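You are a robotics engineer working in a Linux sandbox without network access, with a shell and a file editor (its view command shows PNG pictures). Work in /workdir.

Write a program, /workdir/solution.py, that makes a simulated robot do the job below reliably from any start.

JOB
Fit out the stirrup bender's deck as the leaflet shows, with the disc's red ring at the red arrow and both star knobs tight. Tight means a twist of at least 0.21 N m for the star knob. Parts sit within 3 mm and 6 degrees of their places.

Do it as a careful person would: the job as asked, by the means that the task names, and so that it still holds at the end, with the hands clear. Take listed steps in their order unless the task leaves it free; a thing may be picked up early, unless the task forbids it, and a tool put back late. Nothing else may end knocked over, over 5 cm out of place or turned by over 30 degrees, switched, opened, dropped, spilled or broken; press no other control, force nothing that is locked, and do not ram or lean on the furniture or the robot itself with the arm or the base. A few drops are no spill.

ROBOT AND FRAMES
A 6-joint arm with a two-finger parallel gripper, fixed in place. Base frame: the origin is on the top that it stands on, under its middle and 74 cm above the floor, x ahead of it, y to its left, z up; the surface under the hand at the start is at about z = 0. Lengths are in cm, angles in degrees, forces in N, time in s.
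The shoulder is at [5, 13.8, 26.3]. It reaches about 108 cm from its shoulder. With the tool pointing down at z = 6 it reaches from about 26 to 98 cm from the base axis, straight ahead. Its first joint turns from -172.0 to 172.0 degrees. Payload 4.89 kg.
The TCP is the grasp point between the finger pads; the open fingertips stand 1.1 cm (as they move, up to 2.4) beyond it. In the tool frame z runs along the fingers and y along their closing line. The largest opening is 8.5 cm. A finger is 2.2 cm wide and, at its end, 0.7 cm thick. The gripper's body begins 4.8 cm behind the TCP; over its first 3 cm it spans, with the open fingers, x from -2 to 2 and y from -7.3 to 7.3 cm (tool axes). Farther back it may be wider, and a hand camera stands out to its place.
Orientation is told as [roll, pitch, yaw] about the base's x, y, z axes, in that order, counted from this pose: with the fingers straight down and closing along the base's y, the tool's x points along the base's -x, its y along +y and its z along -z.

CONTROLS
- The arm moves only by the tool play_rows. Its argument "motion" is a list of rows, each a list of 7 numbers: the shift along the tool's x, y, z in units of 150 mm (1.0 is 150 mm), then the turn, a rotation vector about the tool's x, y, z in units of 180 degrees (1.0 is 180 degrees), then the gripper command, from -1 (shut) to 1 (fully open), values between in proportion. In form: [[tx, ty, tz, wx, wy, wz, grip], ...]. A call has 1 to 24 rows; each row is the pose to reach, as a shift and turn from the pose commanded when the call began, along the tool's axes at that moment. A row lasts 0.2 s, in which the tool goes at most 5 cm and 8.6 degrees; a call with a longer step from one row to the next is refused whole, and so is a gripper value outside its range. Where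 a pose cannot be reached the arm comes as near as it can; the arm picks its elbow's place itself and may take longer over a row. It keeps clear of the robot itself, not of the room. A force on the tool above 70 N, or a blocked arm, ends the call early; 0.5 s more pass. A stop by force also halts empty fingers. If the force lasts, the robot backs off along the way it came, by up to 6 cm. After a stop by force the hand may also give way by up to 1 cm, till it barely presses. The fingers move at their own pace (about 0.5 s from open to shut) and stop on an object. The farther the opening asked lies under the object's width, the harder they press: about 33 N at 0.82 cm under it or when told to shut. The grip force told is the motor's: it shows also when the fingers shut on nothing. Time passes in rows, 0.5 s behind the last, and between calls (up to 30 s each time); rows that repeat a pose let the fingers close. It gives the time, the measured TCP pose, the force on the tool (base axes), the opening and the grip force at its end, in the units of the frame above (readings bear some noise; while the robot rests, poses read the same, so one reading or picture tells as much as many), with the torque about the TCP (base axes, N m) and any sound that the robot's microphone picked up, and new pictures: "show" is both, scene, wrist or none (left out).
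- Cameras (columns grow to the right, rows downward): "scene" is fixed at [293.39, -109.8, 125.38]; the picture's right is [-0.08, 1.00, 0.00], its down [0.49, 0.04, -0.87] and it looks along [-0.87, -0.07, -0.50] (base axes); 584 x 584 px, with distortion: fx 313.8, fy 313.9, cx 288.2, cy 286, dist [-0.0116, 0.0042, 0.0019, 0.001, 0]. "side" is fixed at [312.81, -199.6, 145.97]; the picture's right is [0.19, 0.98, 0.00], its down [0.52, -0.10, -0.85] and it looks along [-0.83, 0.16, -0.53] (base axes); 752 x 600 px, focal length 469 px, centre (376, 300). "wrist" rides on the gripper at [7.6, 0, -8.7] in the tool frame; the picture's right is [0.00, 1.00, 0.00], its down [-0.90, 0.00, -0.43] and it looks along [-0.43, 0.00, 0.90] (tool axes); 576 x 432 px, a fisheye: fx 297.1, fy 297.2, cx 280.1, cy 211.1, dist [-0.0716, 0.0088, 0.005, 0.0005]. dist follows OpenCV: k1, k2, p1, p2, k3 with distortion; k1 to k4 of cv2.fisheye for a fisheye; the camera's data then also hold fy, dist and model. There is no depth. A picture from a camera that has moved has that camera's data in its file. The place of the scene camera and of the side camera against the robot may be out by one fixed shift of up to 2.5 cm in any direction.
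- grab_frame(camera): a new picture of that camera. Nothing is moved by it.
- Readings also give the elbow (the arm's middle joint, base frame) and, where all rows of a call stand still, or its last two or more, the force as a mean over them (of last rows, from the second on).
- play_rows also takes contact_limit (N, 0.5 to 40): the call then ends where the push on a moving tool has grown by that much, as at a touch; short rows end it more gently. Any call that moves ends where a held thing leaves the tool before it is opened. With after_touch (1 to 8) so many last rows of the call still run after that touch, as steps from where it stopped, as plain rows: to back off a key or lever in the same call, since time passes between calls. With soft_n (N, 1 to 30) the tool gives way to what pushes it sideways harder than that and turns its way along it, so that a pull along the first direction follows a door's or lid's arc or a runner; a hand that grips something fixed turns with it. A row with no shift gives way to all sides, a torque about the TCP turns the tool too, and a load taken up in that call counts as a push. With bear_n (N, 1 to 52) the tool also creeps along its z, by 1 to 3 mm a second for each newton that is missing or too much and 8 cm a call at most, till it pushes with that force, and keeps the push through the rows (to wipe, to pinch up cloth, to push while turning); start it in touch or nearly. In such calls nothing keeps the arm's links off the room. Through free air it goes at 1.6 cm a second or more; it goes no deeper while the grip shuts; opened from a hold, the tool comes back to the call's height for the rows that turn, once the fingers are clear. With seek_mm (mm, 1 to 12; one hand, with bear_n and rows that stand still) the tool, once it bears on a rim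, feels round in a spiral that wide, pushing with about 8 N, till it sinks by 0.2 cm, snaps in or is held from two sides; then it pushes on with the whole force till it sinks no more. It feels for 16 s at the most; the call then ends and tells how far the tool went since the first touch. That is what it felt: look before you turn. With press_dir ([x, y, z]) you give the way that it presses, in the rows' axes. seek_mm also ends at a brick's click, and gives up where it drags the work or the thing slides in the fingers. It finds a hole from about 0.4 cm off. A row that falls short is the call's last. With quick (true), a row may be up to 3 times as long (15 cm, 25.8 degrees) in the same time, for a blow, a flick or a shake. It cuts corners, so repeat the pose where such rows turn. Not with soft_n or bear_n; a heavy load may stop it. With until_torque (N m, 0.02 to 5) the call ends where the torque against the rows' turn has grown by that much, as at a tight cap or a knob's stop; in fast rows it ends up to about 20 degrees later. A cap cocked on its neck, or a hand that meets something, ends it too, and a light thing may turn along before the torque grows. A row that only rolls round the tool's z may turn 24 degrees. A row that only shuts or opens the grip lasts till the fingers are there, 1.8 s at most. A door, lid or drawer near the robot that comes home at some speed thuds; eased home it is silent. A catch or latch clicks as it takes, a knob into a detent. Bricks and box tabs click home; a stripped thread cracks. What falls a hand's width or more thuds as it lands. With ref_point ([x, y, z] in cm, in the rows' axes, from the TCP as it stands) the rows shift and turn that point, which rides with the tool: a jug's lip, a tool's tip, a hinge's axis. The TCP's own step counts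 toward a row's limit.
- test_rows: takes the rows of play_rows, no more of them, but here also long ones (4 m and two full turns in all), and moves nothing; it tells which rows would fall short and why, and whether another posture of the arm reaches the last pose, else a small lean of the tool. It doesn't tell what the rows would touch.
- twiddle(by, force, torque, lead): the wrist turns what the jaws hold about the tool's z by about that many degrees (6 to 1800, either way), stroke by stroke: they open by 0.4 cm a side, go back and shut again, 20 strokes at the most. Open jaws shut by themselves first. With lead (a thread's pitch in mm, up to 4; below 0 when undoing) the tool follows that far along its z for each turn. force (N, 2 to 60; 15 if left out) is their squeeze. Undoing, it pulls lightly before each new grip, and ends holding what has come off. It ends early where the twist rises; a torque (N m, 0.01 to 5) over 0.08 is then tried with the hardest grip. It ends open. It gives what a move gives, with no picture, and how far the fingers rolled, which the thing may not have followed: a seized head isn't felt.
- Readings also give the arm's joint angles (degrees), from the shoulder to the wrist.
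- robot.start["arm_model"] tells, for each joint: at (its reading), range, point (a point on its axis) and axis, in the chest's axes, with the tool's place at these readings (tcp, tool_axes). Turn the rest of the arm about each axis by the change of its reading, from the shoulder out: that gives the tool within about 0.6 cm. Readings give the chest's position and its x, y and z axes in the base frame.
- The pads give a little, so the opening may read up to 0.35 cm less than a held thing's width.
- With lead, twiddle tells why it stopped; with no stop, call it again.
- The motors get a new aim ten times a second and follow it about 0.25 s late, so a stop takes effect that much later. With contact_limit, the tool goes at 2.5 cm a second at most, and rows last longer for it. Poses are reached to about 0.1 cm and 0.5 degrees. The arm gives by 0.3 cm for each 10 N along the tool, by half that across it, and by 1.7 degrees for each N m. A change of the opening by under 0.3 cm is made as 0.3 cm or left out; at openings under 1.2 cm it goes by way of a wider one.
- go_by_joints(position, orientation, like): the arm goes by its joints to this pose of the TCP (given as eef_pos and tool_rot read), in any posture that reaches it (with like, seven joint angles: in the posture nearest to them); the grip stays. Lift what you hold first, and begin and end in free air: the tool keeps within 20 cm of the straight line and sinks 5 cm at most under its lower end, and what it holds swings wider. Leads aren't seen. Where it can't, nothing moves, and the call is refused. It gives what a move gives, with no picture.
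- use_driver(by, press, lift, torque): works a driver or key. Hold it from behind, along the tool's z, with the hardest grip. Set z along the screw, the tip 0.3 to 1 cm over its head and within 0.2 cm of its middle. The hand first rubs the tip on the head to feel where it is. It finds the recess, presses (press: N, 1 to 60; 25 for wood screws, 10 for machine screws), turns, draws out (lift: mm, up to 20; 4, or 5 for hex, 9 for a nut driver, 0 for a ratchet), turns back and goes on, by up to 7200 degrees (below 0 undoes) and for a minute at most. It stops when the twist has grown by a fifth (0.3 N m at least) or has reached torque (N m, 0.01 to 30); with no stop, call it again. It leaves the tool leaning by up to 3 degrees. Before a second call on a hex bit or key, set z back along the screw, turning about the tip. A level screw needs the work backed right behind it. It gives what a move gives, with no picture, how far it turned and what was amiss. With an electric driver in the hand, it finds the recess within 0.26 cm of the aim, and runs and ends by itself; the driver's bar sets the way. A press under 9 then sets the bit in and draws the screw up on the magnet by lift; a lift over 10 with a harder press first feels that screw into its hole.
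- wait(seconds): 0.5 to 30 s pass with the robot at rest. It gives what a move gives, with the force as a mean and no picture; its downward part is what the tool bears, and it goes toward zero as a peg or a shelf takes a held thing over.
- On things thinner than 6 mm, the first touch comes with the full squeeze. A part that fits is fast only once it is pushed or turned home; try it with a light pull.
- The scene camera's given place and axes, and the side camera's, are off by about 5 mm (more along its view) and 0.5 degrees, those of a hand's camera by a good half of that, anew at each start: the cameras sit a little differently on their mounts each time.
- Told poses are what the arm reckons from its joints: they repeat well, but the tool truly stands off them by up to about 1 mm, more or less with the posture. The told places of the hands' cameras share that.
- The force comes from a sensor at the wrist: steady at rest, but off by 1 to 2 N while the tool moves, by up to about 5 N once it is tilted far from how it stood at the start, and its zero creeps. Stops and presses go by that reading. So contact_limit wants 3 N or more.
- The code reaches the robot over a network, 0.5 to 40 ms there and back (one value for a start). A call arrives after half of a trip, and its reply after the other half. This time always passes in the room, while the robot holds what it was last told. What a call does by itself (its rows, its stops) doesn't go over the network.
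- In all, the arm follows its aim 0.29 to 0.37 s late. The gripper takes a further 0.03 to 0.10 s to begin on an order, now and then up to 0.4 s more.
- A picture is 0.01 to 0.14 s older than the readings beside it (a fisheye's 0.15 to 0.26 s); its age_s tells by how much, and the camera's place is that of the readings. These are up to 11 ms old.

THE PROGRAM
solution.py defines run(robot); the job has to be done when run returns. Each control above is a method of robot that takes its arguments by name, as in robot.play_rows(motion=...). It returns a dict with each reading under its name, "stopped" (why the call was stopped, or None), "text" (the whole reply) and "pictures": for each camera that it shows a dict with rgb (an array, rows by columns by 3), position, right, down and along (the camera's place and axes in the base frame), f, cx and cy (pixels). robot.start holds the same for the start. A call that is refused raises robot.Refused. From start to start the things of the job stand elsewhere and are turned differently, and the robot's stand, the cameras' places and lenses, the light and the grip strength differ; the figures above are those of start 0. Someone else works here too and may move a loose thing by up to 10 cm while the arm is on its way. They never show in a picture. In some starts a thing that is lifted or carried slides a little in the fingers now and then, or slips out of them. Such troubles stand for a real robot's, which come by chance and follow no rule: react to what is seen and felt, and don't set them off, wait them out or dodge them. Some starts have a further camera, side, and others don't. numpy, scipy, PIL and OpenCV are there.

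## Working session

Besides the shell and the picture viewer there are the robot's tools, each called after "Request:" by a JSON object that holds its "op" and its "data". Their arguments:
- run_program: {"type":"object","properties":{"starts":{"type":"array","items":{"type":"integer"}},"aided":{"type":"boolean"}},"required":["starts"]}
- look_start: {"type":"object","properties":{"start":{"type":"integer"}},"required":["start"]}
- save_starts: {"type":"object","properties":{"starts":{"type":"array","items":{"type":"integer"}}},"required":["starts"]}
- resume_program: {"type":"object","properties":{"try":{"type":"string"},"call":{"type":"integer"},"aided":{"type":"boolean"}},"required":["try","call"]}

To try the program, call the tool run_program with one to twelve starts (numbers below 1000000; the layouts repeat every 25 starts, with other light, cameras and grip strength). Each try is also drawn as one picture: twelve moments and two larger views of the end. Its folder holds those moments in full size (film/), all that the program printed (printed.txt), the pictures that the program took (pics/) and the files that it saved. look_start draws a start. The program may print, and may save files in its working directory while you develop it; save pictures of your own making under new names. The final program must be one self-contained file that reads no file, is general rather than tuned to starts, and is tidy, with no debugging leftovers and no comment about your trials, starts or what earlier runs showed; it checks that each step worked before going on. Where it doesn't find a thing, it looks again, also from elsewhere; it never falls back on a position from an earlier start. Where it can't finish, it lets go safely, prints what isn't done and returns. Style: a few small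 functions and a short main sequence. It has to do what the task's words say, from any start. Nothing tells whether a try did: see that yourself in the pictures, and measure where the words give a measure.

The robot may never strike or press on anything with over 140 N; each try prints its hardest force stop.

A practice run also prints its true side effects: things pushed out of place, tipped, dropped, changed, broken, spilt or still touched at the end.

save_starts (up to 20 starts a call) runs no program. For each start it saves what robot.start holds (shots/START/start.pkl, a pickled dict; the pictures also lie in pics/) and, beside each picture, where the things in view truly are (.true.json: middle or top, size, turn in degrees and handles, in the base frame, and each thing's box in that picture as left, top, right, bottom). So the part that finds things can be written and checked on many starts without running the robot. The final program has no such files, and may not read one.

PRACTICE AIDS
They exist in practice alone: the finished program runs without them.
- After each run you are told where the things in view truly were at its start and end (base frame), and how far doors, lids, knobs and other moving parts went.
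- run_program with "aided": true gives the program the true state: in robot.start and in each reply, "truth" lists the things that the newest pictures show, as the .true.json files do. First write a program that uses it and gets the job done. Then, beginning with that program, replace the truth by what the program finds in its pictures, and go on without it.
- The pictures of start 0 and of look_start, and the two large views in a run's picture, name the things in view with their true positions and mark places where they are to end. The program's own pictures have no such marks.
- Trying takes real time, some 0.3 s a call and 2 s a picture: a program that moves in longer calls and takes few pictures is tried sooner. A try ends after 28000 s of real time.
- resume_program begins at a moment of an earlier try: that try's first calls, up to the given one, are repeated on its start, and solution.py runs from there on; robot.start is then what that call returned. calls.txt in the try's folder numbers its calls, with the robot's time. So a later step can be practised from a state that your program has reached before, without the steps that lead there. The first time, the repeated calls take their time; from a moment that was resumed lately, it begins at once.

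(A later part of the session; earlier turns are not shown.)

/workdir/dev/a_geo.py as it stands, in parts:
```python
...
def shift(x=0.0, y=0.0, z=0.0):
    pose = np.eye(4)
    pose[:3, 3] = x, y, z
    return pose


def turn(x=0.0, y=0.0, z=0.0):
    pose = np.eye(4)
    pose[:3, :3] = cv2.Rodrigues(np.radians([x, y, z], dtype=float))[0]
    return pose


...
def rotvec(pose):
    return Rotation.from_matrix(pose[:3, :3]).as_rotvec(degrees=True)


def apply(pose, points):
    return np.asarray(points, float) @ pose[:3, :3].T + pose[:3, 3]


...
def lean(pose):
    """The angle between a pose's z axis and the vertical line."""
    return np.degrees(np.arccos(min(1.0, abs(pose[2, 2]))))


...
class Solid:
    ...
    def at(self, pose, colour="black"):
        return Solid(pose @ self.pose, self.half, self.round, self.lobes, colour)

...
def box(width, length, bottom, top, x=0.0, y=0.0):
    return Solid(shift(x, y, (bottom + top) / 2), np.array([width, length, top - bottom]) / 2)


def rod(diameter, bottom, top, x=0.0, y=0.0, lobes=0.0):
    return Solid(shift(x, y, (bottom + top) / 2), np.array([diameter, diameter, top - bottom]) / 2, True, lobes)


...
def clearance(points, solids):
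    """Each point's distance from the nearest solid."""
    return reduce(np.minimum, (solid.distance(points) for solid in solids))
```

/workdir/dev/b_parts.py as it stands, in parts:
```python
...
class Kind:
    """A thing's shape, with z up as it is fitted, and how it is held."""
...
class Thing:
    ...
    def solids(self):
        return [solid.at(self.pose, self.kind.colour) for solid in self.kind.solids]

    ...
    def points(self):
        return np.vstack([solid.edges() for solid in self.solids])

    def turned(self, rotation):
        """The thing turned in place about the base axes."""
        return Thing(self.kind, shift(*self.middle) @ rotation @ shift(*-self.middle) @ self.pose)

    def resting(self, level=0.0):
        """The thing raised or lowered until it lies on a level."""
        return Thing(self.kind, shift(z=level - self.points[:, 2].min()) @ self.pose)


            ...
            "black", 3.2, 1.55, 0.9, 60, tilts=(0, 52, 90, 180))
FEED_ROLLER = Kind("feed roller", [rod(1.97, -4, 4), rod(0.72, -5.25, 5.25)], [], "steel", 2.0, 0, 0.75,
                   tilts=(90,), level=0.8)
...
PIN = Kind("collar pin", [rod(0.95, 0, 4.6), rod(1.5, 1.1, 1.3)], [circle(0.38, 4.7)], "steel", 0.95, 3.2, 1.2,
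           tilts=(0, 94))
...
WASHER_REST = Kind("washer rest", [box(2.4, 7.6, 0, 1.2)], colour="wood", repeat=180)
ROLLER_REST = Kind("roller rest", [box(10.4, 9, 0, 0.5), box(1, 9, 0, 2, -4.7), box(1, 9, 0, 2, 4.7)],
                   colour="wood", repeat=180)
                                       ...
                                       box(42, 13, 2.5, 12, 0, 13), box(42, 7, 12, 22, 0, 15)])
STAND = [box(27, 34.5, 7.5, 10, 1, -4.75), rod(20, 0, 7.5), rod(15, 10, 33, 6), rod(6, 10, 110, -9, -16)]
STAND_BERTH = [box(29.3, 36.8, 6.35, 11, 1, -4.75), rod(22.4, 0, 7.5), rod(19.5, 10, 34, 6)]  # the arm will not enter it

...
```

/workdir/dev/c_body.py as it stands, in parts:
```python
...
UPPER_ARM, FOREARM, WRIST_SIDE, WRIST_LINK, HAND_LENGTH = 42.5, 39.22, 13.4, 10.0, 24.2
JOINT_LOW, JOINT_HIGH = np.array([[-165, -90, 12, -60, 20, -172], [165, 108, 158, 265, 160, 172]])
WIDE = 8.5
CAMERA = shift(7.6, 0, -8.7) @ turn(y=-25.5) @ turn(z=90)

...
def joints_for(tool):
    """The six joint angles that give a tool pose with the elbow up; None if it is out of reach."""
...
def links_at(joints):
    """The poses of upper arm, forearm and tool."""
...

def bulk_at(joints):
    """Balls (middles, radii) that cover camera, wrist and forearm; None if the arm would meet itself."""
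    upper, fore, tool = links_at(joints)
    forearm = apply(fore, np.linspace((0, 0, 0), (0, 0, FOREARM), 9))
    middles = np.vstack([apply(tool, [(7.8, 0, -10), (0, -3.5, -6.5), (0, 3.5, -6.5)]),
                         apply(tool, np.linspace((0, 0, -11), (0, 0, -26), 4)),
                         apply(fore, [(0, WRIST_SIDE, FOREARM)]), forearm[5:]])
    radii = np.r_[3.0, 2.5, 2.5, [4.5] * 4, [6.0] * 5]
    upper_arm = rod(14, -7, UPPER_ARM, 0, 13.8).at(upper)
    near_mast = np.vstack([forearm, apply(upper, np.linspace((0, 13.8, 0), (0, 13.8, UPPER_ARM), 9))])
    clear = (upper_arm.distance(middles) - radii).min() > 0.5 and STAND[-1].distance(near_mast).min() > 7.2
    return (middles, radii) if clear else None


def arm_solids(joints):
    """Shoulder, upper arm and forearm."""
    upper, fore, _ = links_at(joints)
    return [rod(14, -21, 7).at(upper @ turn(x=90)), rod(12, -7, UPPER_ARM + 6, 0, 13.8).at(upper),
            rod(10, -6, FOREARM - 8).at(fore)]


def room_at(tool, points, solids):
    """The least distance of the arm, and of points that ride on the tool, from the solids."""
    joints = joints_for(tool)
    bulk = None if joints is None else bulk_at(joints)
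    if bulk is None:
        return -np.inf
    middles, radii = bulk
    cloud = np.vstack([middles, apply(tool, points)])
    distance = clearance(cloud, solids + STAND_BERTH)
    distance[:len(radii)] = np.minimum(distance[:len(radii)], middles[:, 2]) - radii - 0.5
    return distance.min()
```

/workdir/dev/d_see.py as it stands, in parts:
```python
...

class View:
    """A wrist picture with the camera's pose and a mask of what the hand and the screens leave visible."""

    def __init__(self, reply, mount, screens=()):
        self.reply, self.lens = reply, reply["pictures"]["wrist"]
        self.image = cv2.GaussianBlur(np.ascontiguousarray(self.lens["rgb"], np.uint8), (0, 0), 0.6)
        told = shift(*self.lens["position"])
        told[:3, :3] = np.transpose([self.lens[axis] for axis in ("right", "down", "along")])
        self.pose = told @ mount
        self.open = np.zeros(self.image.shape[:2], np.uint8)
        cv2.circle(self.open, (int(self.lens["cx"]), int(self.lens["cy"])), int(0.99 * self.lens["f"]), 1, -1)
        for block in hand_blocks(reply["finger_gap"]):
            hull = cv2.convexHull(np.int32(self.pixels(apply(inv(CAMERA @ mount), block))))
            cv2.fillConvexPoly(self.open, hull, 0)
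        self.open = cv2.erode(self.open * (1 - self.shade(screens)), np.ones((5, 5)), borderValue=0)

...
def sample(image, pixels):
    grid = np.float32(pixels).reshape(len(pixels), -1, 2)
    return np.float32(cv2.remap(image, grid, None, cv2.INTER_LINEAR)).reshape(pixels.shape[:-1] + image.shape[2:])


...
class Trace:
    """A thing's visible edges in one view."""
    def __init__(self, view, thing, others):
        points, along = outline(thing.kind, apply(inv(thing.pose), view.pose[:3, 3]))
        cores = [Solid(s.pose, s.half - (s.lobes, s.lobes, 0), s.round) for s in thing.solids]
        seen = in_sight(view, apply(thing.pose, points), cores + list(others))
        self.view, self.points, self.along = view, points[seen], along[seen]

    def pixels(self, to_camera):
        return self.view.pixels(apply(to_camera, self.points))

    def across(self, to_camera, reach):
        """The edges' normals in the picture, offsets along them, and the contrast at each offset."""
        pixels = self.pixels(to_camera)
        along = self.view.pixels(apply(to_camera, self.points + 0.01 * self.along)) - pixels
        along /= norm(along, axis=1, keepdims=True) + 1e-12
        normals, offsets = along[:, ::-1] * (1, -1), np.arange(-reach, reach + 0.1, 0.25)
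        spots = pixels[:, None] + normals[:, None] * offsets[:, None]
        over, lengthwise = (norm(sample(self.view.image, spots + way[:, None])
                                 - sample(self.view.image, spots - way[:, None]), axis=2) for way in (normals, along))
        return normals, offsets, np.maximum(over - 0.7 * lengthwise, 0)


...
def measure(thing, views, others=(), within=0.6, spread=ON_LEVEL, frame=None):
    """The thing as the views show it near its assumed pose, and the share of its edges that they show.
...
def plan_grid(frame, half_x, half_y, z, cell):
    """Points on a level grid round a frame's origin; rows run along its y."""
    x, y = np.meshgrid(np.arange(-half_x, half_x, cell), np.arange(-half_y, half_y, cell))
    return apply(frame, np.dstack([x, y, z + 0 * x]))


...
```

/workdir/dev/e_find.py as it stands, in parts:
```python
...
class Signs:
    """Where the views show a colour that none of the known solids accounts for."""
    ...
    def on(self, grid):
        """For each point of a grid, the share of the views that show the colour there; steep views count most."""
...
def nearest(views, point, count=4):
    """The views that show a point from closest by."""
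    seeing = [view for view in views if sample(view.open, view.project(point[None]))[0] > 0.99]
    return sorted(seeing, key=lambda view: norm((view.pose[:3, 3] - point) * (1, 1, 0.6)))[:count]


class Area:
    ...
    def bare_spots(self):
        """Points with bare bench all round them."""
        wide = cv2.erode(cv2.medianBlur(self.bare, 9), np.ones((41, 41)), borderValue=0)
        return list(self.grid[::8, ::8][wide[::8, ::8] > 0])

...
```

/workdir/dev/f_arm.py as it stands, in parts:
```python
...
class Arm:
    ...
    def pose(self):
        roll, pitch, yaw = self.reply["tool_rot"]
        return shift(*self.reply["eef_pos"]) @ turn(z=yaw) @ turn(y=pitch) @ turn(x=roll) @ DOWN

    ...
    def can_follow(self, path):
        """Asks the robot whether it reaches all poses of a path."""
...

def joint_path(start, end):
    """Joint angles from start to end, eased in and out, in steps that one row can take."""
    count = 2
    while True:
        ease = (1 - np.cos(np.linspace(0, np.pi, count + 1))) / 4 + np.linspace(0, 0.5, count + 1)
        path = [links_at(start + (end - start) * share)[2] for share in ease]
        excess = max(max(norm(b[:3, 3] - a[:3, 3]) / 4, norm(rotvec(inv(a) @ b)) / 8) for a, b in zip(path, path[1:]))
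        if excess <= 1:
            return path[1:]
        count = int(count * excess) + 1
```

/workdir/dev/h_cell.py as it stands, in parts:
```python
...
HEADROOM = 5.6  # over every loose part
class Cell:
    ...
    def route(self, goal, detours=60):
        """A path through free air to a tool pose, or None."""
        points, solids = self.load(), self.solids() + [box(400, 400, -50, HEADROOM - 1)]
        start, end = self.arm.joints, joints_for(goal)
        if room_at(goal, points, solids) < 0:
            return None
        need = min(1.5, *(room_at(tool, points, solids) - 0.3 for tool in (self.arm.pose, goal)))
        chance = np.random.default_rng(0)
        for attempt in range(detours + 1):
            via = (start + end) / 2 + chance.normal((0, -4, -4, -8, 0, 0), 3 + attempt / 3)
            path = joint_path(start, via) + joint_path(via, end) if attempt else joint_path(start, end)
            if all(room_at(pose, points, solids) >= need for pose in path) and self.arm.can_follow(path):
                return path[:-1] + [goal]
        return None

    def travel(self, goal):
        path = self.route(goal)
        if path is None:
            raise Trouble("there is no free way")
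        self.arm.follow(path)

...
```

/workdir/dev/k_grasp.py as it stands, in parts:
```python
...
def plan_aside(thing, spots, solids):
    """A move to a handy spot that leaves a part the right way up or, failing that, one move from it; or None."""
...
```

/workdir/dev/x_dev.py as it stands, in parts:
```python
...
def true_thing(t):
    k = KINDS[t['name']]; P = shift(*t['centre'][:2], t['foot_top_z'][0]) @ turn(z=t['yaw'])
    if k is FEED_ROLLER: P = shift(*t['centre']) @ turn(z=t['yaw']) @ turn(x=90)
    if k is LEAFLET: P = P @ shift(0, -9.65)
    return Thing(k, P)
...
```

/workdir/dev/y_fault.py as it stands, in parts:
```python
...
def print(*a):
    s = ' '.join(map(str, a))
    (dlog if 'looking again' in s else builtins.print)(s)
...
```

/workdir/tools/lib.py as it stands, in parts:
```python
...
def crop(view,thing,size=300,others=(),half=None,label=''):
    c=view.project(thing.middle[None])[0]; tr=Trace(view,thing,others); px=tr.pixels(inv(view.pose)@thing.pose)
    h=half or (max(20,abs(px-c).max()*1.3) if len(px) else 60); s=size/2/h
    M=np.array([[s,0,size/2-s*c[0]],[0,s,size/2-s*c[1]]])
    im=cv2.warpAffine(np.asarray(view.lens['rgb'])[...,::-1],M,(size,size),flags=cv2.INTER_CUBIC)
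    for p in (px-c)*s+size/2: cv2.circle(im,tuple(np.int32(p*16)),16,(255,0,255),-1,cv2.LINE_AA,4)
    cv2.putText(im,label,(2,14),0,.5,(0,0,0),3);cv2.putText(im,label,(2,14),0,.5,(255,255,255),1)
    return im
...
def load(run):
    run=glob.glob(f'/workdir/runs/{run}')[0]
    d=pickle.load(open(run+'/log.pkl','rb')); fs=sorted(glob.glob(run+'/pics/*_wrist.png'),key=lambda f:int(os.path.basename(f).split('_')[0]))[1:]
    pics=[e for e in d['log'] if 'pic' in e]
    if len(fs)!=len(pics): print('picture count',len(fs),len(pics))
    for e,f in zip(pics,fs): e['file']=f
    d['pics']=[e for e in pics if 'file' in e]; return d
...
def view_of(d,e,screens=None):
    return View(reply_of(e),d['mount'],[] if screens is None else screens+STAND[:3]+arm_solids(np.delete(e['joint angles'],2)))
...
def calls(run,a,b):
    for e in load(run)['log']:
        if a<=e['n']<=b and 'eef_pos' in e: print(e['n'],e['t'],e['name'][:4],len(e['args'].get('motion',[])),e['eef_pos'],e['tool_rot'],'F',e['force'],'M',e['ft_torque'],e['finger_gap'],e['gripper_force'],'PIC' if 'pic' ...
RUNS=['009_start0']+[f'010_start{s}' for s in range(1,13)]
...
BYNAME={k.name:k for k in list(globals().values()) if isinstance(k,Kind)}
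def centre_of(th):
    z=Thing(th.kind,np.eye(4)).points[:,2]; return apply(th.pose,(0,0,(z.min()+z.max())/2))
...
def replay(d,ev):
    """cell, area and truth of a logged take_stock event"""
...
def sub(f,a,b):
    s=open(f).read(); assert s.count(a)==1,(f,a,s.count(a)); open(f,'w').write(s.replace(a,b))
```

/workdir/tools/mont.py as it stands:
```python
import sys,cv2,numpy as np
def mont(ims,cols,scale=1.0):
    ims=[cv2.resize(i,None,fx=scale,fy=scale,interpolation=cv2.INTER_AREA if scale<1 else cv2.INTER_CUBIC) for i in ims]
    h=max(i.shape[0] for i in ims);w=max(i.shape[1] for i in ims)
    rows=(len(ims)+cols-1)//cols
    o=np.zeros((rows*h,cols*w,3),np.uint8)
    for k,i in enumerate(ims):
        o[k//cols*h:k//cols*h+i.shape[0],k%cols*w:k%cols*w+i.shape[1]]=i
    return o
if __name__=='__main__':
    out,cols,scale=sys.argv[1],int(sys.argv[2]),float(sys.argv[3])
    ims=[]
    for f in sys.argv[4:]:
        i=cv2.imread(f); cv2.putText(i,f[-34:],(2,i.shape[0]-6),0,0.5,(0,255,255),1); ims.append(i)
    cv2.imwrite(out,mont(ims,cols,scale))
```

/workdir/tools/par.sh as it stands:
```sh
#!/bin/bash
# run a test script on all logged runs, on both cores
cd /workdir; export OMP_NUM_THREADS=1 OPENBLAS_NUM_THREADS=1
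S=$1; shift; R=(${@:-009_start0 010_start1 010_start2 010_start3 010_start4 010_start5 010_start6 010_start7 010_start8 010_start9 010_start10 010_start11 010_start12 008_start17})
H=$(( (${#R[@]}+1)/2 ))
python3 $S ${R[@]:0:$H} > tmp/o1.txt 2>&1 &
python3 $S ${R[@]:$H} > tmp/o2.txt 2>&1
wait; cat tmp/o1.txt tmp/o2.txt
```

```bash
cd /workdir && cat >> tools/lib.py <<'EOF'

def cell_at(d,n):
    """the cell as it was at call n (things as of the last search before it)"""
    evs=[e for e in d['events'] if e['n']<=n]; big=[e for e in evs if e['shape'][1]>400][-1]
    spots=replay(d,big)[1].bare_spots(); cell,area,T=replay(d,evs[-1]); cell.spots=spots
    cell.loose=[Thing(BYNAME[k],p) for k,p in evs[-1]['after']]
    cell.arm.reply=[e for e in d['log'] if e['n']<=n and 'eef_pos' in e][-1]; cell.arm.aim=cell.arm.pose; cell.arm.can_follow=lambda p:True
    return cell
EOF
cat > tmp/t.py <<'EOF'
exec(open('/workdir/tools/lib.py').read())
d=load('014_start22'); cell=cell_at(d,760); D=d['deck']
th=cell.loose.pop(); print(th.kind.name)
g,goal=plan_aside(th,cell.spots,cell.solids()); print(apply(inv(D),goal[:3,3]),goal[:3,3])
cell.held=g.held; G=shift(z=7)@goal@inv(g.held.pose); pts=cell.load(); sol=cell.solids()+[box(400,400,-50,HEADROOM-1)]
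print(cell.arm.joints,joints_for(cell.arm.pose),joints_for(G),room_at(cell.arm.pose,pts,sol),room_at(G,pts,sol))
print(np.round([room_at(p,pts,sol) for p in joint_path(cell.arm.joints,joints_for(G))],1))
print(cell.route(G) is not None)
print([t for e in d['pics'] if e['n']==524 for t in e['truth'] if t['name']=='collar pin'])
EOF
python3 tmp/t.py | cut -c1-600
```

```text
pin roller
[-42.  23.  -0.] [50.58 -2.09  0.  ]
[-68.1  76.7  30.3 124.1 134.5  86.7] [-68.13  76.69  30.33 124.09 134.51  86.72] [-23.82  36.16  97.59  89.09  83.75   6.29] 3.393141517306784 0.7198083550099916
[ 3.1  2.7  2.3  1.8  1.3  0.8  0.3 -0.6 -3.5 -3.6 -5.  -5.1 -6.4 -6.8 -6.9 -7.1 -7.6 -8.  -8.1 -8.1 -7.9 -7.5 -7.1 -6.9 -4.4 -2.6 -2.  -1.5 -0.9 -0.3  0.2  0.7]
False
[{'name': 'collar pin', 'centre': [41.1, -46.6, 0.7], 'size': [1.5, 1.5, 4.7], 'yaw': 92.0, 'tilt': 94, 'foot_top_z': [-0.6, 1.9]}, {'name': 'collar pin', 'centre': [24.3, -44.0, 5.9], 'size': [1.5, 1.5, 4.7], 'yaw': 11.0, 'tilt': 0, 'foot_top_z': [3.5, 8.2]}]
```

```bash
cd /workdir && cat > tmp/e.py <<'EOF'
exec(open('/workdir/tools/lib.py').read())
f='dev/c_body.py'
s=open(f).read()
a=s.index('def bulk_at'); 
s=s[:a]+'''def arm_solids(joints):
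    """Shoulder, upper arm and forearm."""
    upper, fore, _ = links_at(joints)
    return [rod(14, -21, 7).at(upper @ turn(x=90)), rod(12, -7, UPPER_ARM + 6, 0, 13.8).at(upper),
            rod(10, -6, FOREARM - 8).at(fore)]


def room_with(joints, points, solids):
    """The least distance of the arm, and of points that ride on the tool, from the solids."""
    upper, fore, tool = links_at(joints)
    upper_arm = apply(upper, np.linspace((0, 13.8, 0), (0, 13.8, UPPER_ARM), 9))
    forearm = apply(fore, np.linspace((0, 0, 0), (0, 0, FOREARM), 9))
    balls = np.vstack([apply(tool, [(7.8, 0, -10), (0, -3.5, -6.5), (0, 3.5, -6.5)]),  # camera and knuckles
                       apply(tool, np.linspace((0, 0, -11), (0, 0, -26), 4)),
                       apply(fore, [(0, WRIST_SIDE, FOREARM)]), forearm[5:]])
    radii = np.r_[3.5, 3, 3, [5] * 4, [6.5] * 5]
    meets_itself = (rod(14, -7, UPPER_ARM, 0, 13.8).at(upper).distance(balls) < radii).any()
    if meets_itself or MAST.distance(np.vstack([upper_arm, forearm])).min() < 7.2:
        return -np.inf
    distance = clearance(np.vstack([balls, apply(tool, points)]), solids + STAND_BERTH)
    distance[:len(radii)] = np.minimum(distance[:len(radii)], balls[:, 2]) - radii
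    return distance.min()


def room_at(tool, points, solids):
    joints = joints_for(tool)
    return -np.inf if joints is None else room_with(joints, points, solids)


'''
open(f,'w').write(s)
sub(f,'''WIDE = 8.5
''','''RAISED = np.array([0, -5, 105, 100, 90, 0])  # joint angles that hold the hand close in and over the leaflet's height
WIDE = 8.5
''')
sub('dev/b_parts.py','''STAND = [box(27, 34.5, 7.5, 10, 1, -4.75), rod(20, 0, 7.5), rod(15, 10, 33, 6), rod(6, 10, 110, -9, -16)]
''','''MAST = rod(6, 10, 110, -9, -16)
STAND = [box(27, 34.5, 7.5, 10, 1, -4.75), rod(20, 0, 7.5), rod(15, 10, 33, 6), MAST]
''')
f='dev/f_arm.py'
s=open(f).read()
a=s.index('def joint_path')
s=s[:a]+'''def joint_path(start, end):
    """Joint angles from start to end, eased in and out, in steps that one row can take."""
    count = 2
    while True:
        ease = (1 - np.cos(np.linspace(0, np.pi, count + 1))) / 4 + np.linspace(0, 0.5, count + 1)
        path = start + np.outer(ease, end - start)
        tools = np.array([links_at(joints)[2] for joints in path])
        excess = max(max(norm(step[:3, 3]) / 4, norm(rotvec(step)) / 8) for step in inv(tools[:-1]) @ tools[1:])
        if excess <= 1:
            return path[1:]
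        count = int(count * excess) + 1


def joint_paths(start, end, detours):
    """The direct path between two postures, then ever wider detours by way of the raised posture."""
    yield joint_path(start, end)
    chance = np.random.default_rng(0)
    for width in range(detours):
        share, rise = chance.uniform(0, 0.5), min(1, chance.uniform(0.05, 0.15 + width / 10))
        vias = start + np.outer((share, 1 - share), end - start)
        vias += (RAISED - vias) * (0, rise, rise, rise, rise, 0) + chance.normal(0, width / 6, 6)
        yield np.vstack([joint_path(*leg) for leg in zip((start, *vias), (*vias, end))])


'''
open(f,'w').write(s)
f='dev/h_cell.py'
s=open(f).read()
a=s.index('        start, end = self.arm.joints, joints_for(goal)'); b=s.index('    def travel')
s=s[:a]+'''        first, last = max(room_with(self.arm.joints, points, solids), -2), room_at(goal, points, solids)
        for postures in joint_paths(self.arm.joints, joints_for(goal), detours) if last > 0 else []:
            gain = 0.1 * np.arange(len(postures)) - 0.3
            needs = np.minimum(np.minimum(first + gain, last + gain[::-1]), 1.5)
            if all(room_with(joints, points, solids) >= need for joints, need in zip(postures, needs)):
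                path = [links_at(joints)[2] for joints in postures]
                if self.arm.can_follow(path):
                    return path
        return None

'''+s[b:]
open(f,'w').write(s)
EOF
python3 tmp/e.py; cat > tmp/t.py <<'EOF'
exec(open('/workdir/tools/lib.py').read())
d=load('014_start22'); D=d['deck']
_jp=joint_paths
def joint_paths(*a):
    global K
    for K,p in enumerate(_jp(*a)): yield p
for n in (760,839,1079):
  cell=cell_at(d,n); th=cell.loose.pop()
  g,goal=plan_aside(th,cell.spots,cell.solids())
  cell.held=g.held; G=shift(z=7)@goal@inv(g.held.pose); t0=time.time()
  p=cell.route(G); print(n,K,p and len(p),time.time()-t0, p and abs(p[-1]-G).max())
EOF
python3 tmp/t.py
```

```text
760 7 39 0.16733670234680176 7.105427357601002e-15
839 10 45 0.294874906539917 1.4210854715202004e-14
1079 10 46 0.28920793533325195 3.552713678800501e-15
```

```bash
cd /workdir && cat > tools/c_pins.py <<'EOF'
# collect lying pins with their views
exec(open('/workdir/tools/lib.py').read())
out=[]
for r in sorted(os.listdir('runs')):
    if r[:3] not in ('010','011','013','014','015','016') or not os.path.exists(f'runs/{r}/log.pkl'): continue
    d=load(r); C={}
    for e in d['pics']:
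        for t in e.get('truth') or []:
            if t['name']=='collar pin' and 80<t['tilt']<100 and t['centre'][2]<1 and norm(np.subtract(e['pic']['position'],t['centre']))<42 and e['finger_gap']>1.6:
                k=next((k for k in C if norm(np.subtract(k,t['centre']))<.15),tuple(t['centre'])); C.setdefault(k,[]).append((e,t))
    for k,v in C.items():
        if len(v)>=3: out.append(dict(run=r,mount=d['mount'],deck=d['deck'],centre=np.array(k),yaw=v[0][1]['yaw'],pics=[{a:b for a,b in e.items() if a not in('truth','args')} for e,t in v]))
pickle.dump(out,open('tmp/pins.pkl','wb')); print([(o['run'],len(o['pics'])) for o in out])
EOF
python3 tools/c_pins.py
```

```text
[('010_start8', 14), ('013_start13', 7), ('013_start13', 14), ('013_start18', 7), ('013_start18', 7), ('013_start19', 7), ('013_start22', 22), ('013_start24', 7), ('014_start22', 59), ('014_start22', 9)]
```

```bash
cd /workdir && cat > tools/t_pins.py <<'EOF'
exec(open('/workdir/tools/lib.py').read())
P=pickle.load(open('tmp/pins.pkl','rb'))
def pin_case(o):
    views=nearest([view_of(o,e,[]) for e in o['pics']],o['centre'],8)
    g=[Thing(PIN,shift(*o['centre'])@turn(z=a)@turn(y=94)@shift(z=-2.35)).resting() for a in range(0,180,15)]
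    S=Signs(views,'steel'); th=max(g,key=lambda t:S.on(plan_grid(t.pose@shift(z=2.3)@turn(y=-94),2,.5,0,.125)).mean())
    return views,th
if __name__=='__main__':
  ims=[]
  for o in P:
    views,th=pin_case(o); out=o['run']
    for w in (0,180):
        t=th.turned(turn(z=w)); t,s=measure(measure(t,views,within=.3)[0],views,within=.3)
        out+=f' | {s:.2f} {(centre_of(t)-o["centre"])[:2].round(2)} '+' '.join('%.2f'%measure(t,[v],within=.3)[1] for v in views[:4])
        ims+=[crop(v,t,190,label=f'{len(ims)//6} {w} {s:.2f}') for v in views[:2]]
    ims+=[crop(v,Thing(Kind('x',[rod(.01,2.3,2.31)]),t.pose),190,half=297*3.2/norm(v.pose[:3,3]-t.middle)) for v in views[:2]]
    print(out)
  cv2.imwrite('tmp/a.png',mont(ims,6,1))
EOF
python3 tools/t_pins.py
```

```text
010_start8 | 0.38 [-0.2  -0.35] 0.38 0.42 0.48 0.31 | 0.34 [-0.29 -0.3 ] 0.31 0.36 0.37 0.31
013_start13 | 0.36 [-0.09  0.11] 0.48 0.45 0.37 0.42 | 0.24 [0.06 0.48] 0.26 0.31 0.34 0.28
013_start13 | 0.29 [0.35 0.24] 0.32 0.27 0.30 0.28 | 0.41 [-0.08  0.09] 0.51 0.42 0.47 0.50
013_start18 | 0.30 [0.4  0.37] 0.29 0.32 0.34 0.48 | 0.43 [0.08 0.16] 0.36 0.51 0.38 0.47
013_start18 | 0.31 [0.31 0.37] 0.34 0.34 0.43 0.39 | 0.42 [-0.06  0.12] 0.65 0.41 0.44 0.41
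013_start19 | 0.38 [-0.12 -0.03] 0.55 0.46 0.42 0.44 | 0.30 [-0.11  0.09] 0.27 0.31 0.34 0.43
013_start22 | 0.39 [-0.02 -0.13] 0.42 0.43 0.50 0.35 | 0.26 [ 0.17 -0.3 ] 0.53 0.32 0.33 0.33
013_start24 | 0.28 [-0.2  -0.24] 0.34 0.30 0.31 0.43 | 0.44 [0.08 0.08] 0.47 0.46 0.39 0.44
014_start22 | 0.36 [ 0.02 -0.01] 0.47 0.35 0.31 0.52 | 0.25 [ 0.13 -0.03] 0.17 0.31 0.30 0.33
014_start22 | 0.33 [ 0.32 -0.07] 0.49 0.47 0.40 0.37 | 0.36 [ 0.32 -0.04] 0.51 0.48 0.33 0.44
```

View /workdir/tmp/a.png

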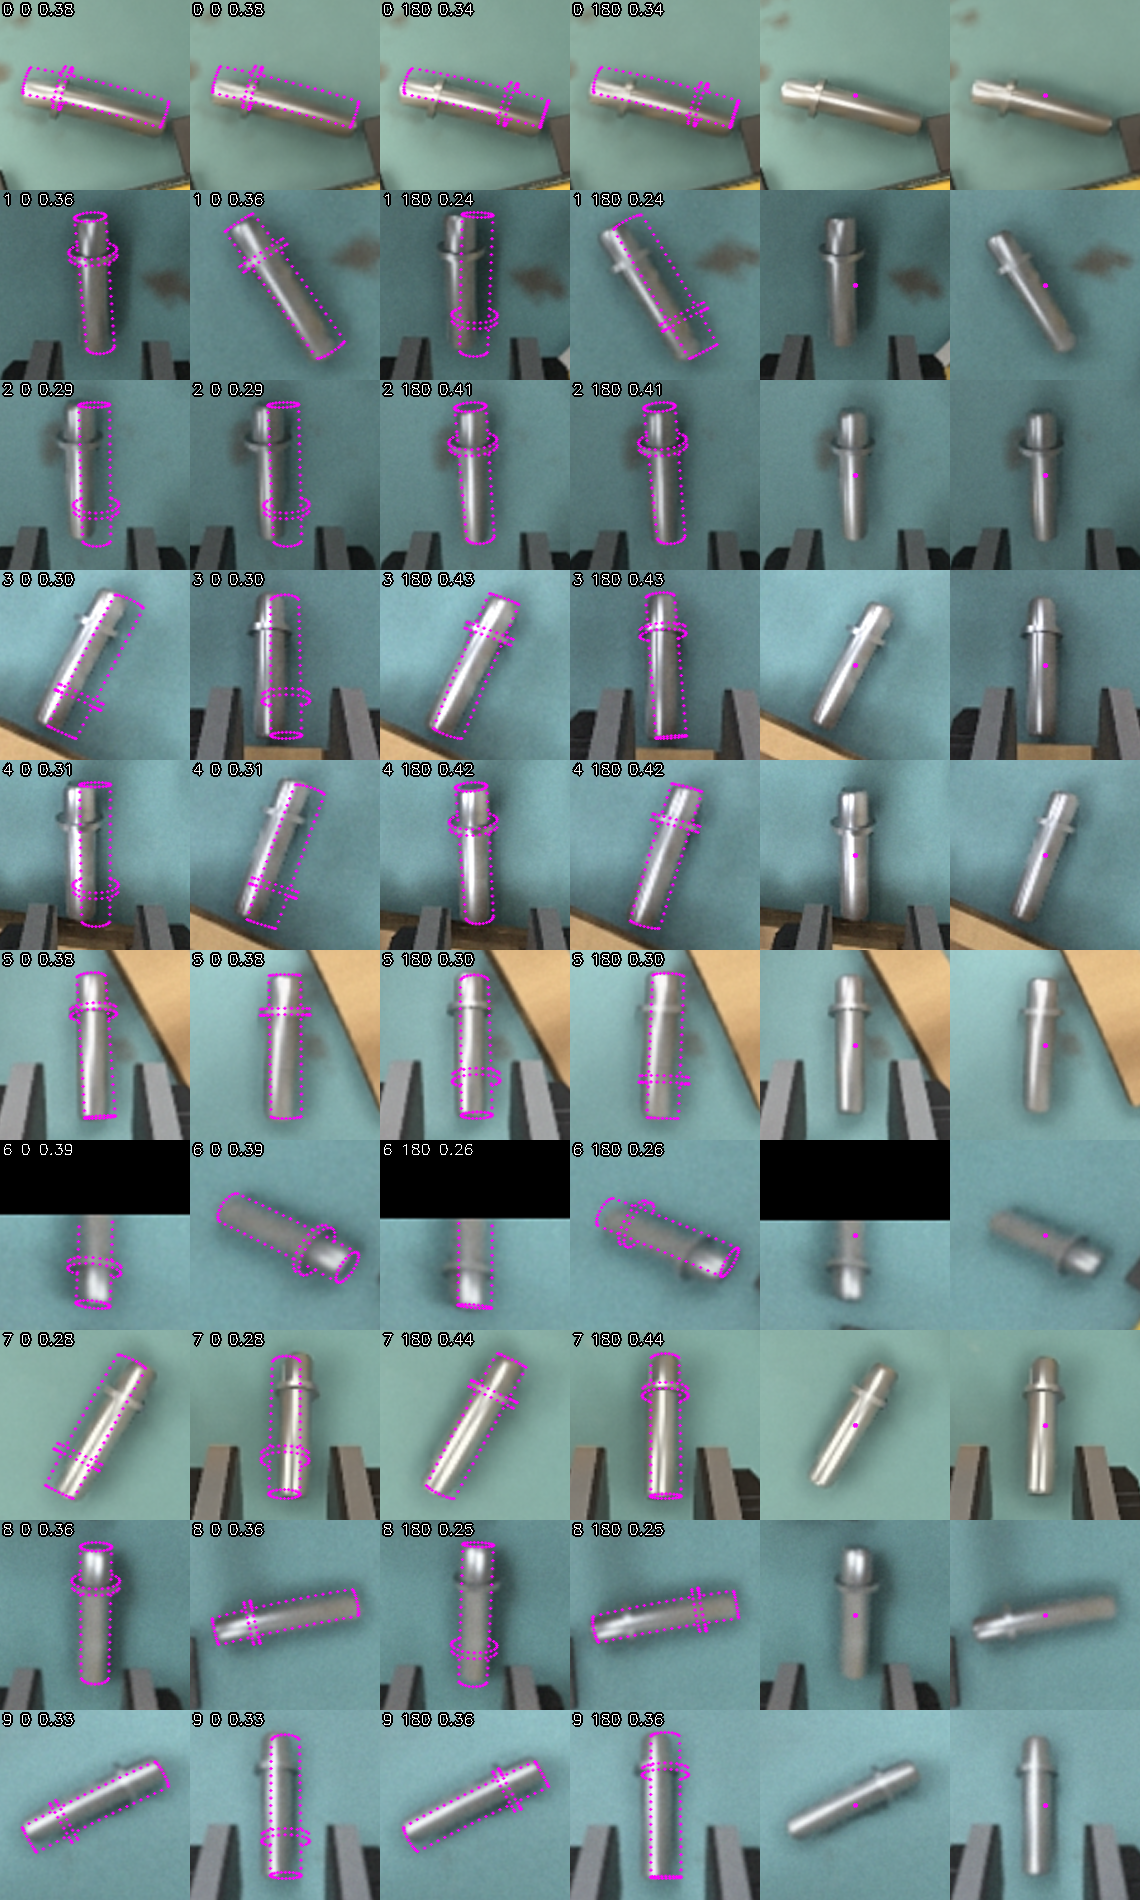

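```bash
cd /workdir && cat > tmp/e.py <<'EOF'
exec(open('/workdir/tools/lib.py').read())
f='dev/d_see.py'
sub(f,'''        self.view, self.points, self.along = view, points[seen], along[seen]
''','''        self.view, self.points, self.along = view, points[seen], along[seen]
        gleams = thing.kind.colour == "steel" and lean(thing.pose) > 45
        self.channels = BY_HUE if gleams else np.eye(3)
''')
sub(f,'''        over, lengthwise = (norm(sample(self.view.image, spots + way[:, None])
                                 - sample(self.view.image, spots - way[:, None]), axis=2) for way in (normals, along))
''','''        changes = [sample(self.view.image, spots + way[:, None]) - sample(self.view.image, spots - way[:, None])
                   for way in (normals, along)]
        over, lengthwise = (norm(cv2.transform(change, self.channels), axis=2) for change in changes)
''')
sub(f,'''

class View:''','''
BY_HUE = 2.5 * np.eye(3) - 0.73  # weighs hue over lightness, so that a gleam does not pass for an edge


class View:''')
EOF
python3 tmp/e.py; cat > tmp/t.py <<'EOF'
__name__='x'
exec(open('/workdir/tools/t_pins.py').read())
right=[0,0,180,180,180,0,0,180,0,180]
C=[(o,*pin_case(o)) for o in P]
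for c,l in ((1,1),(2.5,.5),(2.5,.3),(3,.2),(3,.1),(4,.2),(4,0)):
    BY_HUE=c*np.eye(3)+(l-c)/3; E=[];M=[];S=[];F=[]
    for (o,views,th),r in zip(C,right):
        for v in views:
            f=[measure(measure(th.turned(turn(z=r+w)),[v],within=.3)[0],[v],within=.3) for w in (0,180)]
            if len(Trace(v,f[0][0],[]).points)<70: continue
            E.append(norm((centre_of(f[0][0])-o['centre'])[:2])); S.append(f[0][1])
            (M if norm(v.pose[:3,3]-o['centre'])<23 else F).append(f[0][1]-f[1][1])
    print(c,l,'err',np.percentile(E,(50,90,100)).round(2),'share',np.percentile(S,(0,10,50)).round(2),'near',len(M),np.percentile(M,(0,10,50)).round(2),'far',len(F),np.percentile(F,(0,10,50)).round(2))
EOF
python3 tmp/t.py
```

```text
1 1 err [0.17 0.39 0.51] share [0.25 0.35 0.43] near 30 [-0.21 -0.01  0.11] far 35 [-0.19 -0.03  0.06]
2.5 0.5 err [0.11 0.28 0.58] share [0.3  0.34 0.44] near 30 [-0.17  0.03  0.15] far 36 [-0.23 -0.03  0.06]
2.5 0.3 err [0.09 0.17 0.59] share [0.28 0.36 0.44] near 30 [-0.25  0.02  0.14] far 35 [-0.07  0.01  0.07]
3 0.2 err [0.09 0.16 0.34] share [0.32 0.37 0.48] near 30 [-0.27 -0.02  0.12] far 34 [-0.08 -0.01  0.05]
3 0.1 err [0.1  0.16 0.37] share [0.28 0.36 0.48] near 30 [-0.29 -0.05  0.11] far 34 [-0.12 -0.01  0.05]
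4 0.2 err [0.1  0.15 0.3 ] share [0.36 0.41 0.52] near 30 [-0.37 -0.02  0.15] far 35 [-0.34 -0.01  0.07]
4 0 err [0.1  0.17 0.36] share [0.36 0.39 0.52] near 30 [-0.36 -0.04  0.12] far 34 [-0.07 -0.    0.06]
```

```bash
cd /workdir && sed -i 's/^BY_HUE = 2.5 \* np.eye(3) - 0.73/BY_HUE = 3 * np.eye(3) - 0.92/' dev/d_see.py && cat > tmp/t.py <<'EOF'
__name__='x'
exec(open('/workdir/tools/t_pins.py').read())
right=[0,0,180,180,180,0,0,180,0,180]
C=[(o,*pin_case(o)) for o in P]
for (o,views,th),r in zip(C,right):
    out=o['run']
    for v in views:
        f=[measure(measure(th.turned(turn(z=r+w)),[v],within=.3)[0],[v],within=.3) for w in (0,180)]
        n=len(Trace(v,f[0][0],[]).points)
        out+=' d%.0f n%d %+.2f |'%(norm(v.pose[:3,3]-o['centre']),n,f[0][1]-f[1][1])
    far=[v for v in views if norm(v.pose[:3,3]-o['centre'])>23][:4]
    f=[measure(measure(th.turned(turn(z=r+w)),far,within=.3)[0],far,within=.3) for w in (0,180)]
    print(out,'FAR %+.2f'%(f[0][1]-f[1][1]))
EOF
python3 tmp/t.py
```

```text
010_start8 d16 n86 +0.11 | d20 n86 +0.08 | d23 n86 +0.03 | d29 n90 +0.05 | d30 n79 -0.02 | d30 n70 -0.30 | FAR -0.06
013_start13 d16 n97 +0.20 | d19 n80 +0.12 | d26 n90 +0.06 | d26 n89 +0.11 | d27 n98 +0.06 | FAR +0.09
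013_start13 d16 n96 +0.20 | d16 n96 +0.16 | d16 n97 +0.21 | d16 n97 +0.13 | d16 n96 +0.12 | d16 n97 +0.18 | d16 n97 +0.18 | d19 n86 +0.02 | FAR +0.00
013_start18 d19 n78 +0.10 | d18 n99 +0.09 | d25 n99 +0.09 | d26 n86 +0.09 | d26 n88 +0.06 | d27 n97 +0.14 | d27 n97 +0.02 | FAR +0.09
013_start18 d16 n95 +0.17 | d19 n78 +0.14 | d25 n86 +0.05 | d26 n99 +0.08 | d26 n97 +0.08 | d27 n62 +0.18 | FAR +0.09
013_start19 d18 n99 +0.06 | d19 n86 +0.16 | d26 n101 +0.07 | d31 n119 +0.02 | FAR +0.09
013_start22 d22 n73 -0.26 | d23 n97 +0.08 | d23 n91 +0.10 | d31 n89 +0.05 | d27 n90 +0.21 | d25 n93 +0.16 | d27 n95 +0.07 | d32 n90 -0.00 | FAR +0.15
013_start24 d19 n86 +0.04 | d18 n97 +0.15 | d25 n97 +0.07 | d26 n89 +0.04 | d26 n76 +0.01 | d28 n95 +0.09 | d28 n95 +0.13 | FAR +0.13
014_start22 d16 n95 +0.14 | d19 n86 +0.07 | d19 n86 +0.03 | d17 n91 +0.16 | d22 n73 -0.23 | d22 n99 +0.11 | d21 n97 +0.17 | d25 n86 +0.04 | FAR +0.04
014_start22 d19 n88 -0.06 | d18 n100 +0.13 | d25 n86 +0.00 | d26 n97 +0.03 | d27 n89 -0.02 | d27 n66 +0.03 | d27 n99 +0.06 | d33 n99 -0.03 | FAR +0.08
```

```bash
cd /workdir && cat > tools/t_roller.py <<'EOF'
# accuracy of top + late looks at feed rollers, for two weightings
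exec(open('/workdir/tools/lib.py').read())
import re
H=BY_HUE.copy(); E={}
for r in sys.argv[1:]:
    d=load(r); L=open(f'runs/{r}/dev.txt').read().split('\n')
    for l in L:
        if 'locate feed roller' in l and 'RAISED' not in l:
            n=int(l[1:l.index(']')]); i=[k for k,e in enumerate(d['pics']) if e['n']==n]
            if not i: continue
            top,late=d['pics'][i[0]],d['pics'][i[0]+1]
            est=apply(d['deck'],np.array(re.search(r'@\[(.*?)\]',l).group(1).split(),float))
            T=[true_thing(t) for t in top['truth'] if t['name'] in ('feed roller','roller rest')]
            t=min([x for x in T if x.kind is FEED_ROLLER],key=lambda x:norm(x.middle-est)); oth=[s for x in T if x is not t for s in x.solids]
            g=Thing(FEED_ROLLER,shift(*(est-t.middle))@t.pose); V=[view_of(d,top),view_of(d,late)]
            for name,BY_HUE in (('plain',np.eye(3)),('hue',H)):
                a,sa=measure(g,V[:1],oth,.4); b,sb=measure(a,V[1:],oth); c,sc=measure(b,V,oth,0)
                E.setdefault(name,[]).append([abs(apply(inv(t.pose),x.middle))[k] for x in (a,b,c) for k in (0,2)]+[-sa,-sb])
for k,v in E.items(): print(k,len(v)); print(np.percentile(v,(50,90,100),axis=0).round(2))
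EOF
tools/par.sh tools/t_roller.py $(ls runs | grep -E '^01[14]_')
```

```text
plain 16
[[ 0.05  0.04  0.03  0.08  0.02  0.07 -0.62 -0.56]
 [ 0.36  0.11  0.28  0.16  0.23  0.16 -0.54 -0.46]
 [ 0.95  0.13  0.93  0.18  0.94  0.18 -0.53 -0.37]]
hue 16
[[ 0.04  0.04  0.03  0.2   0.03  0.18 -0.64 -0.57]
 [ 0.85  0.09  0.6   0.3   0.59  0.29 -0.51 -0.5 ]
 [ 0.95  0.11  0.93  0.35  0.94  0.34 -0.44 -0.49]]
plain 18
[[ 0.04  0.03  0.04  0.07  0.04  0.06 -0.58 -0.56]
 [ 0.52  0.09  0.37  0.12  0.35  0.11 -0.48 -0.51]
 [ 0.96  0.14  0.93  0.12  0.93  0.13 -0.47 -0.47]]
hue 18
[[ 0.05  0.04  0.05  0.1   0.05  0.09 -0.64 -0.57]
 [ 0.36  0.08  0.36  0.21  0.36  0.19 -0.53 -0.52]
 [ 0.91  0.12  0.88  0.25  0.89  0.23 -0.46 -0.48]]
```

```bash
cd /workdir && python3 - <<'EOF'
s=open('tools/t_roller.py').read()
s=s.replace("for k,v in E.items()","                if E[name][-1][0]>.25: print(r,n,name,np.round(E[name][-1],2),apply(inv(t.pose),est),l[-50:]); ims+=[crop(V[0],a,240,label=name),crop(V[0],t,240,label='true')]\ncv2.imwrite('tmp/a.png',mont(ims,6,1))\nfor k,v in E.items()").replace("E={}","E={}; ims=[]")
open('tools/t_roller.py','w').write(s)
EOF
python3 tools/t_roller.py $(ls runs | grep -E '^01[14]_') | head -20
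```

```text
014_start12 310 plain [ 0.34  0.01  0.47  0.03  0.37  0.02 -0.61 -0.37] [ 0.59 -0.02 -0.15] 8.1 1.78]t90 true-est [-0.58 0.01 0.02] tilt 11 3s
014_start12 310 hue [ 0.87  0.11  0.46  0.22  0.42  0.18 -0.44 -0.49] [ 0.59 -0.02 -0.15] 8.1 1.78]t90 true-est [-0.58 0.01 0.02] tilt 11 3s
014_start12 363 plain [ 0.95  0.03  0.93  0.01  0.94  0.03 -0.55 -0.39] [-0.46 -0.01  0.01] 19 1.79]t90 true-est [ 0.93 -0.19 0.01] tilt 11 6s
014_start12 363 hue [ 0.95  0.04  0.93  0.22  0.94  0.18 -0.57 -0.51] [-0.46 -0.01  0.01] 19 1.79]t90 true-est [ 0.93 -0.19 0.01] tilt 11 6s
014_start13 338 plain [ 0.37  0.05  0.02  0.1   0.02  0.09 -0.54 -0.56] [-0.   -0.01 -0.21] .55 1.8 ]t90 true-est [-0.22 -0.3 0.01] tilt 11 3s
014_start15 230 plain [ 0.32  0.02  0.03  0.14  0.02  0.14 -0.54 -0.56] [ 0.54 -0.02 -0.18] 86 1.79]t90 true-est [ 0.06 -0.33 0.02] tilt 11 3s
014_start15 230 hue [ 0.82  0.07  0.75  0.29  0.76  0.28 -0.47 -0.51] [ 0.54 -0.02 -0.18] 86 1.79]t90 true-est [ 0.06 -0.33 0.02] tilt 11 3s
014_start15 256 plain [ 0.36  0.04  0.04  0.18  0.05  0.18 -0.6  -0.58] [ 0.33 -0.02 -0.14] 3.89 1.79]t90 true-est [-0. -0.36 0.02] tilt 11 3s
014_start22 282 plain [ 0.96  0.02  0.93  0.12  0.93  0.13 -0.48 -0.49] [ 0.63 -0.01  0.06] 62 1.77]t90 true-est [-0.96 -0.07 0.02] tilt 11 3s
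014_start22 282 hue [ 0.91  0.07  0.88  0.09  0.89  0.07 -0.46 -0.48] [ 0.63 -0.01  0.06] 62 1.77]t90 true-est [-0.96 -0.07 0.02] tilt 11 3s
014_start22 308 plain [ 0.84  0.1   0.9   0.12  0.85  0.12 -0.65 -0.47] [-0.8  -0.01 -0.01] 3.63 1.78]t90 true-est [0.83 0.15 0.02] tilt 11 3s
014_start22 308 hue [ 0.83  0.    0.86  0.12  0.84  0.06 -0.62 -0.52] [-0.8  -0.01 -0.01] 3.63 1.78]t90 true-est [0.83 0.15 0.02] tilt 11 3s
014_start23 263 plain [ 0.38  0.14  0.05  0.06  0.04  0.06 -0.47 -0.53] [ 0.03 -0.02  0.12] .54 1.78]t90 true-est [-0.07 0.08 0.01] tilt 34 4s
plain 34
[[ 0.04  0.04  0.04  0.07  0.04  0.06 -0.61 -0.56]
 [ 0.38  0.1   0.37  0.12  0.3   0.13 -0.5  -0.5 ]
 [ 0.96  0.14  0.93  0.18  0.94  0.18 -0.47 -0.37]]
hue 34
[[ 0.05  0.04  0.05  0.14  0.04  0.12 -0.64 -0.57]
 [ 0.83  0.09  0.66  0.27  0.66  0.25 -0.53 -0.51]
```

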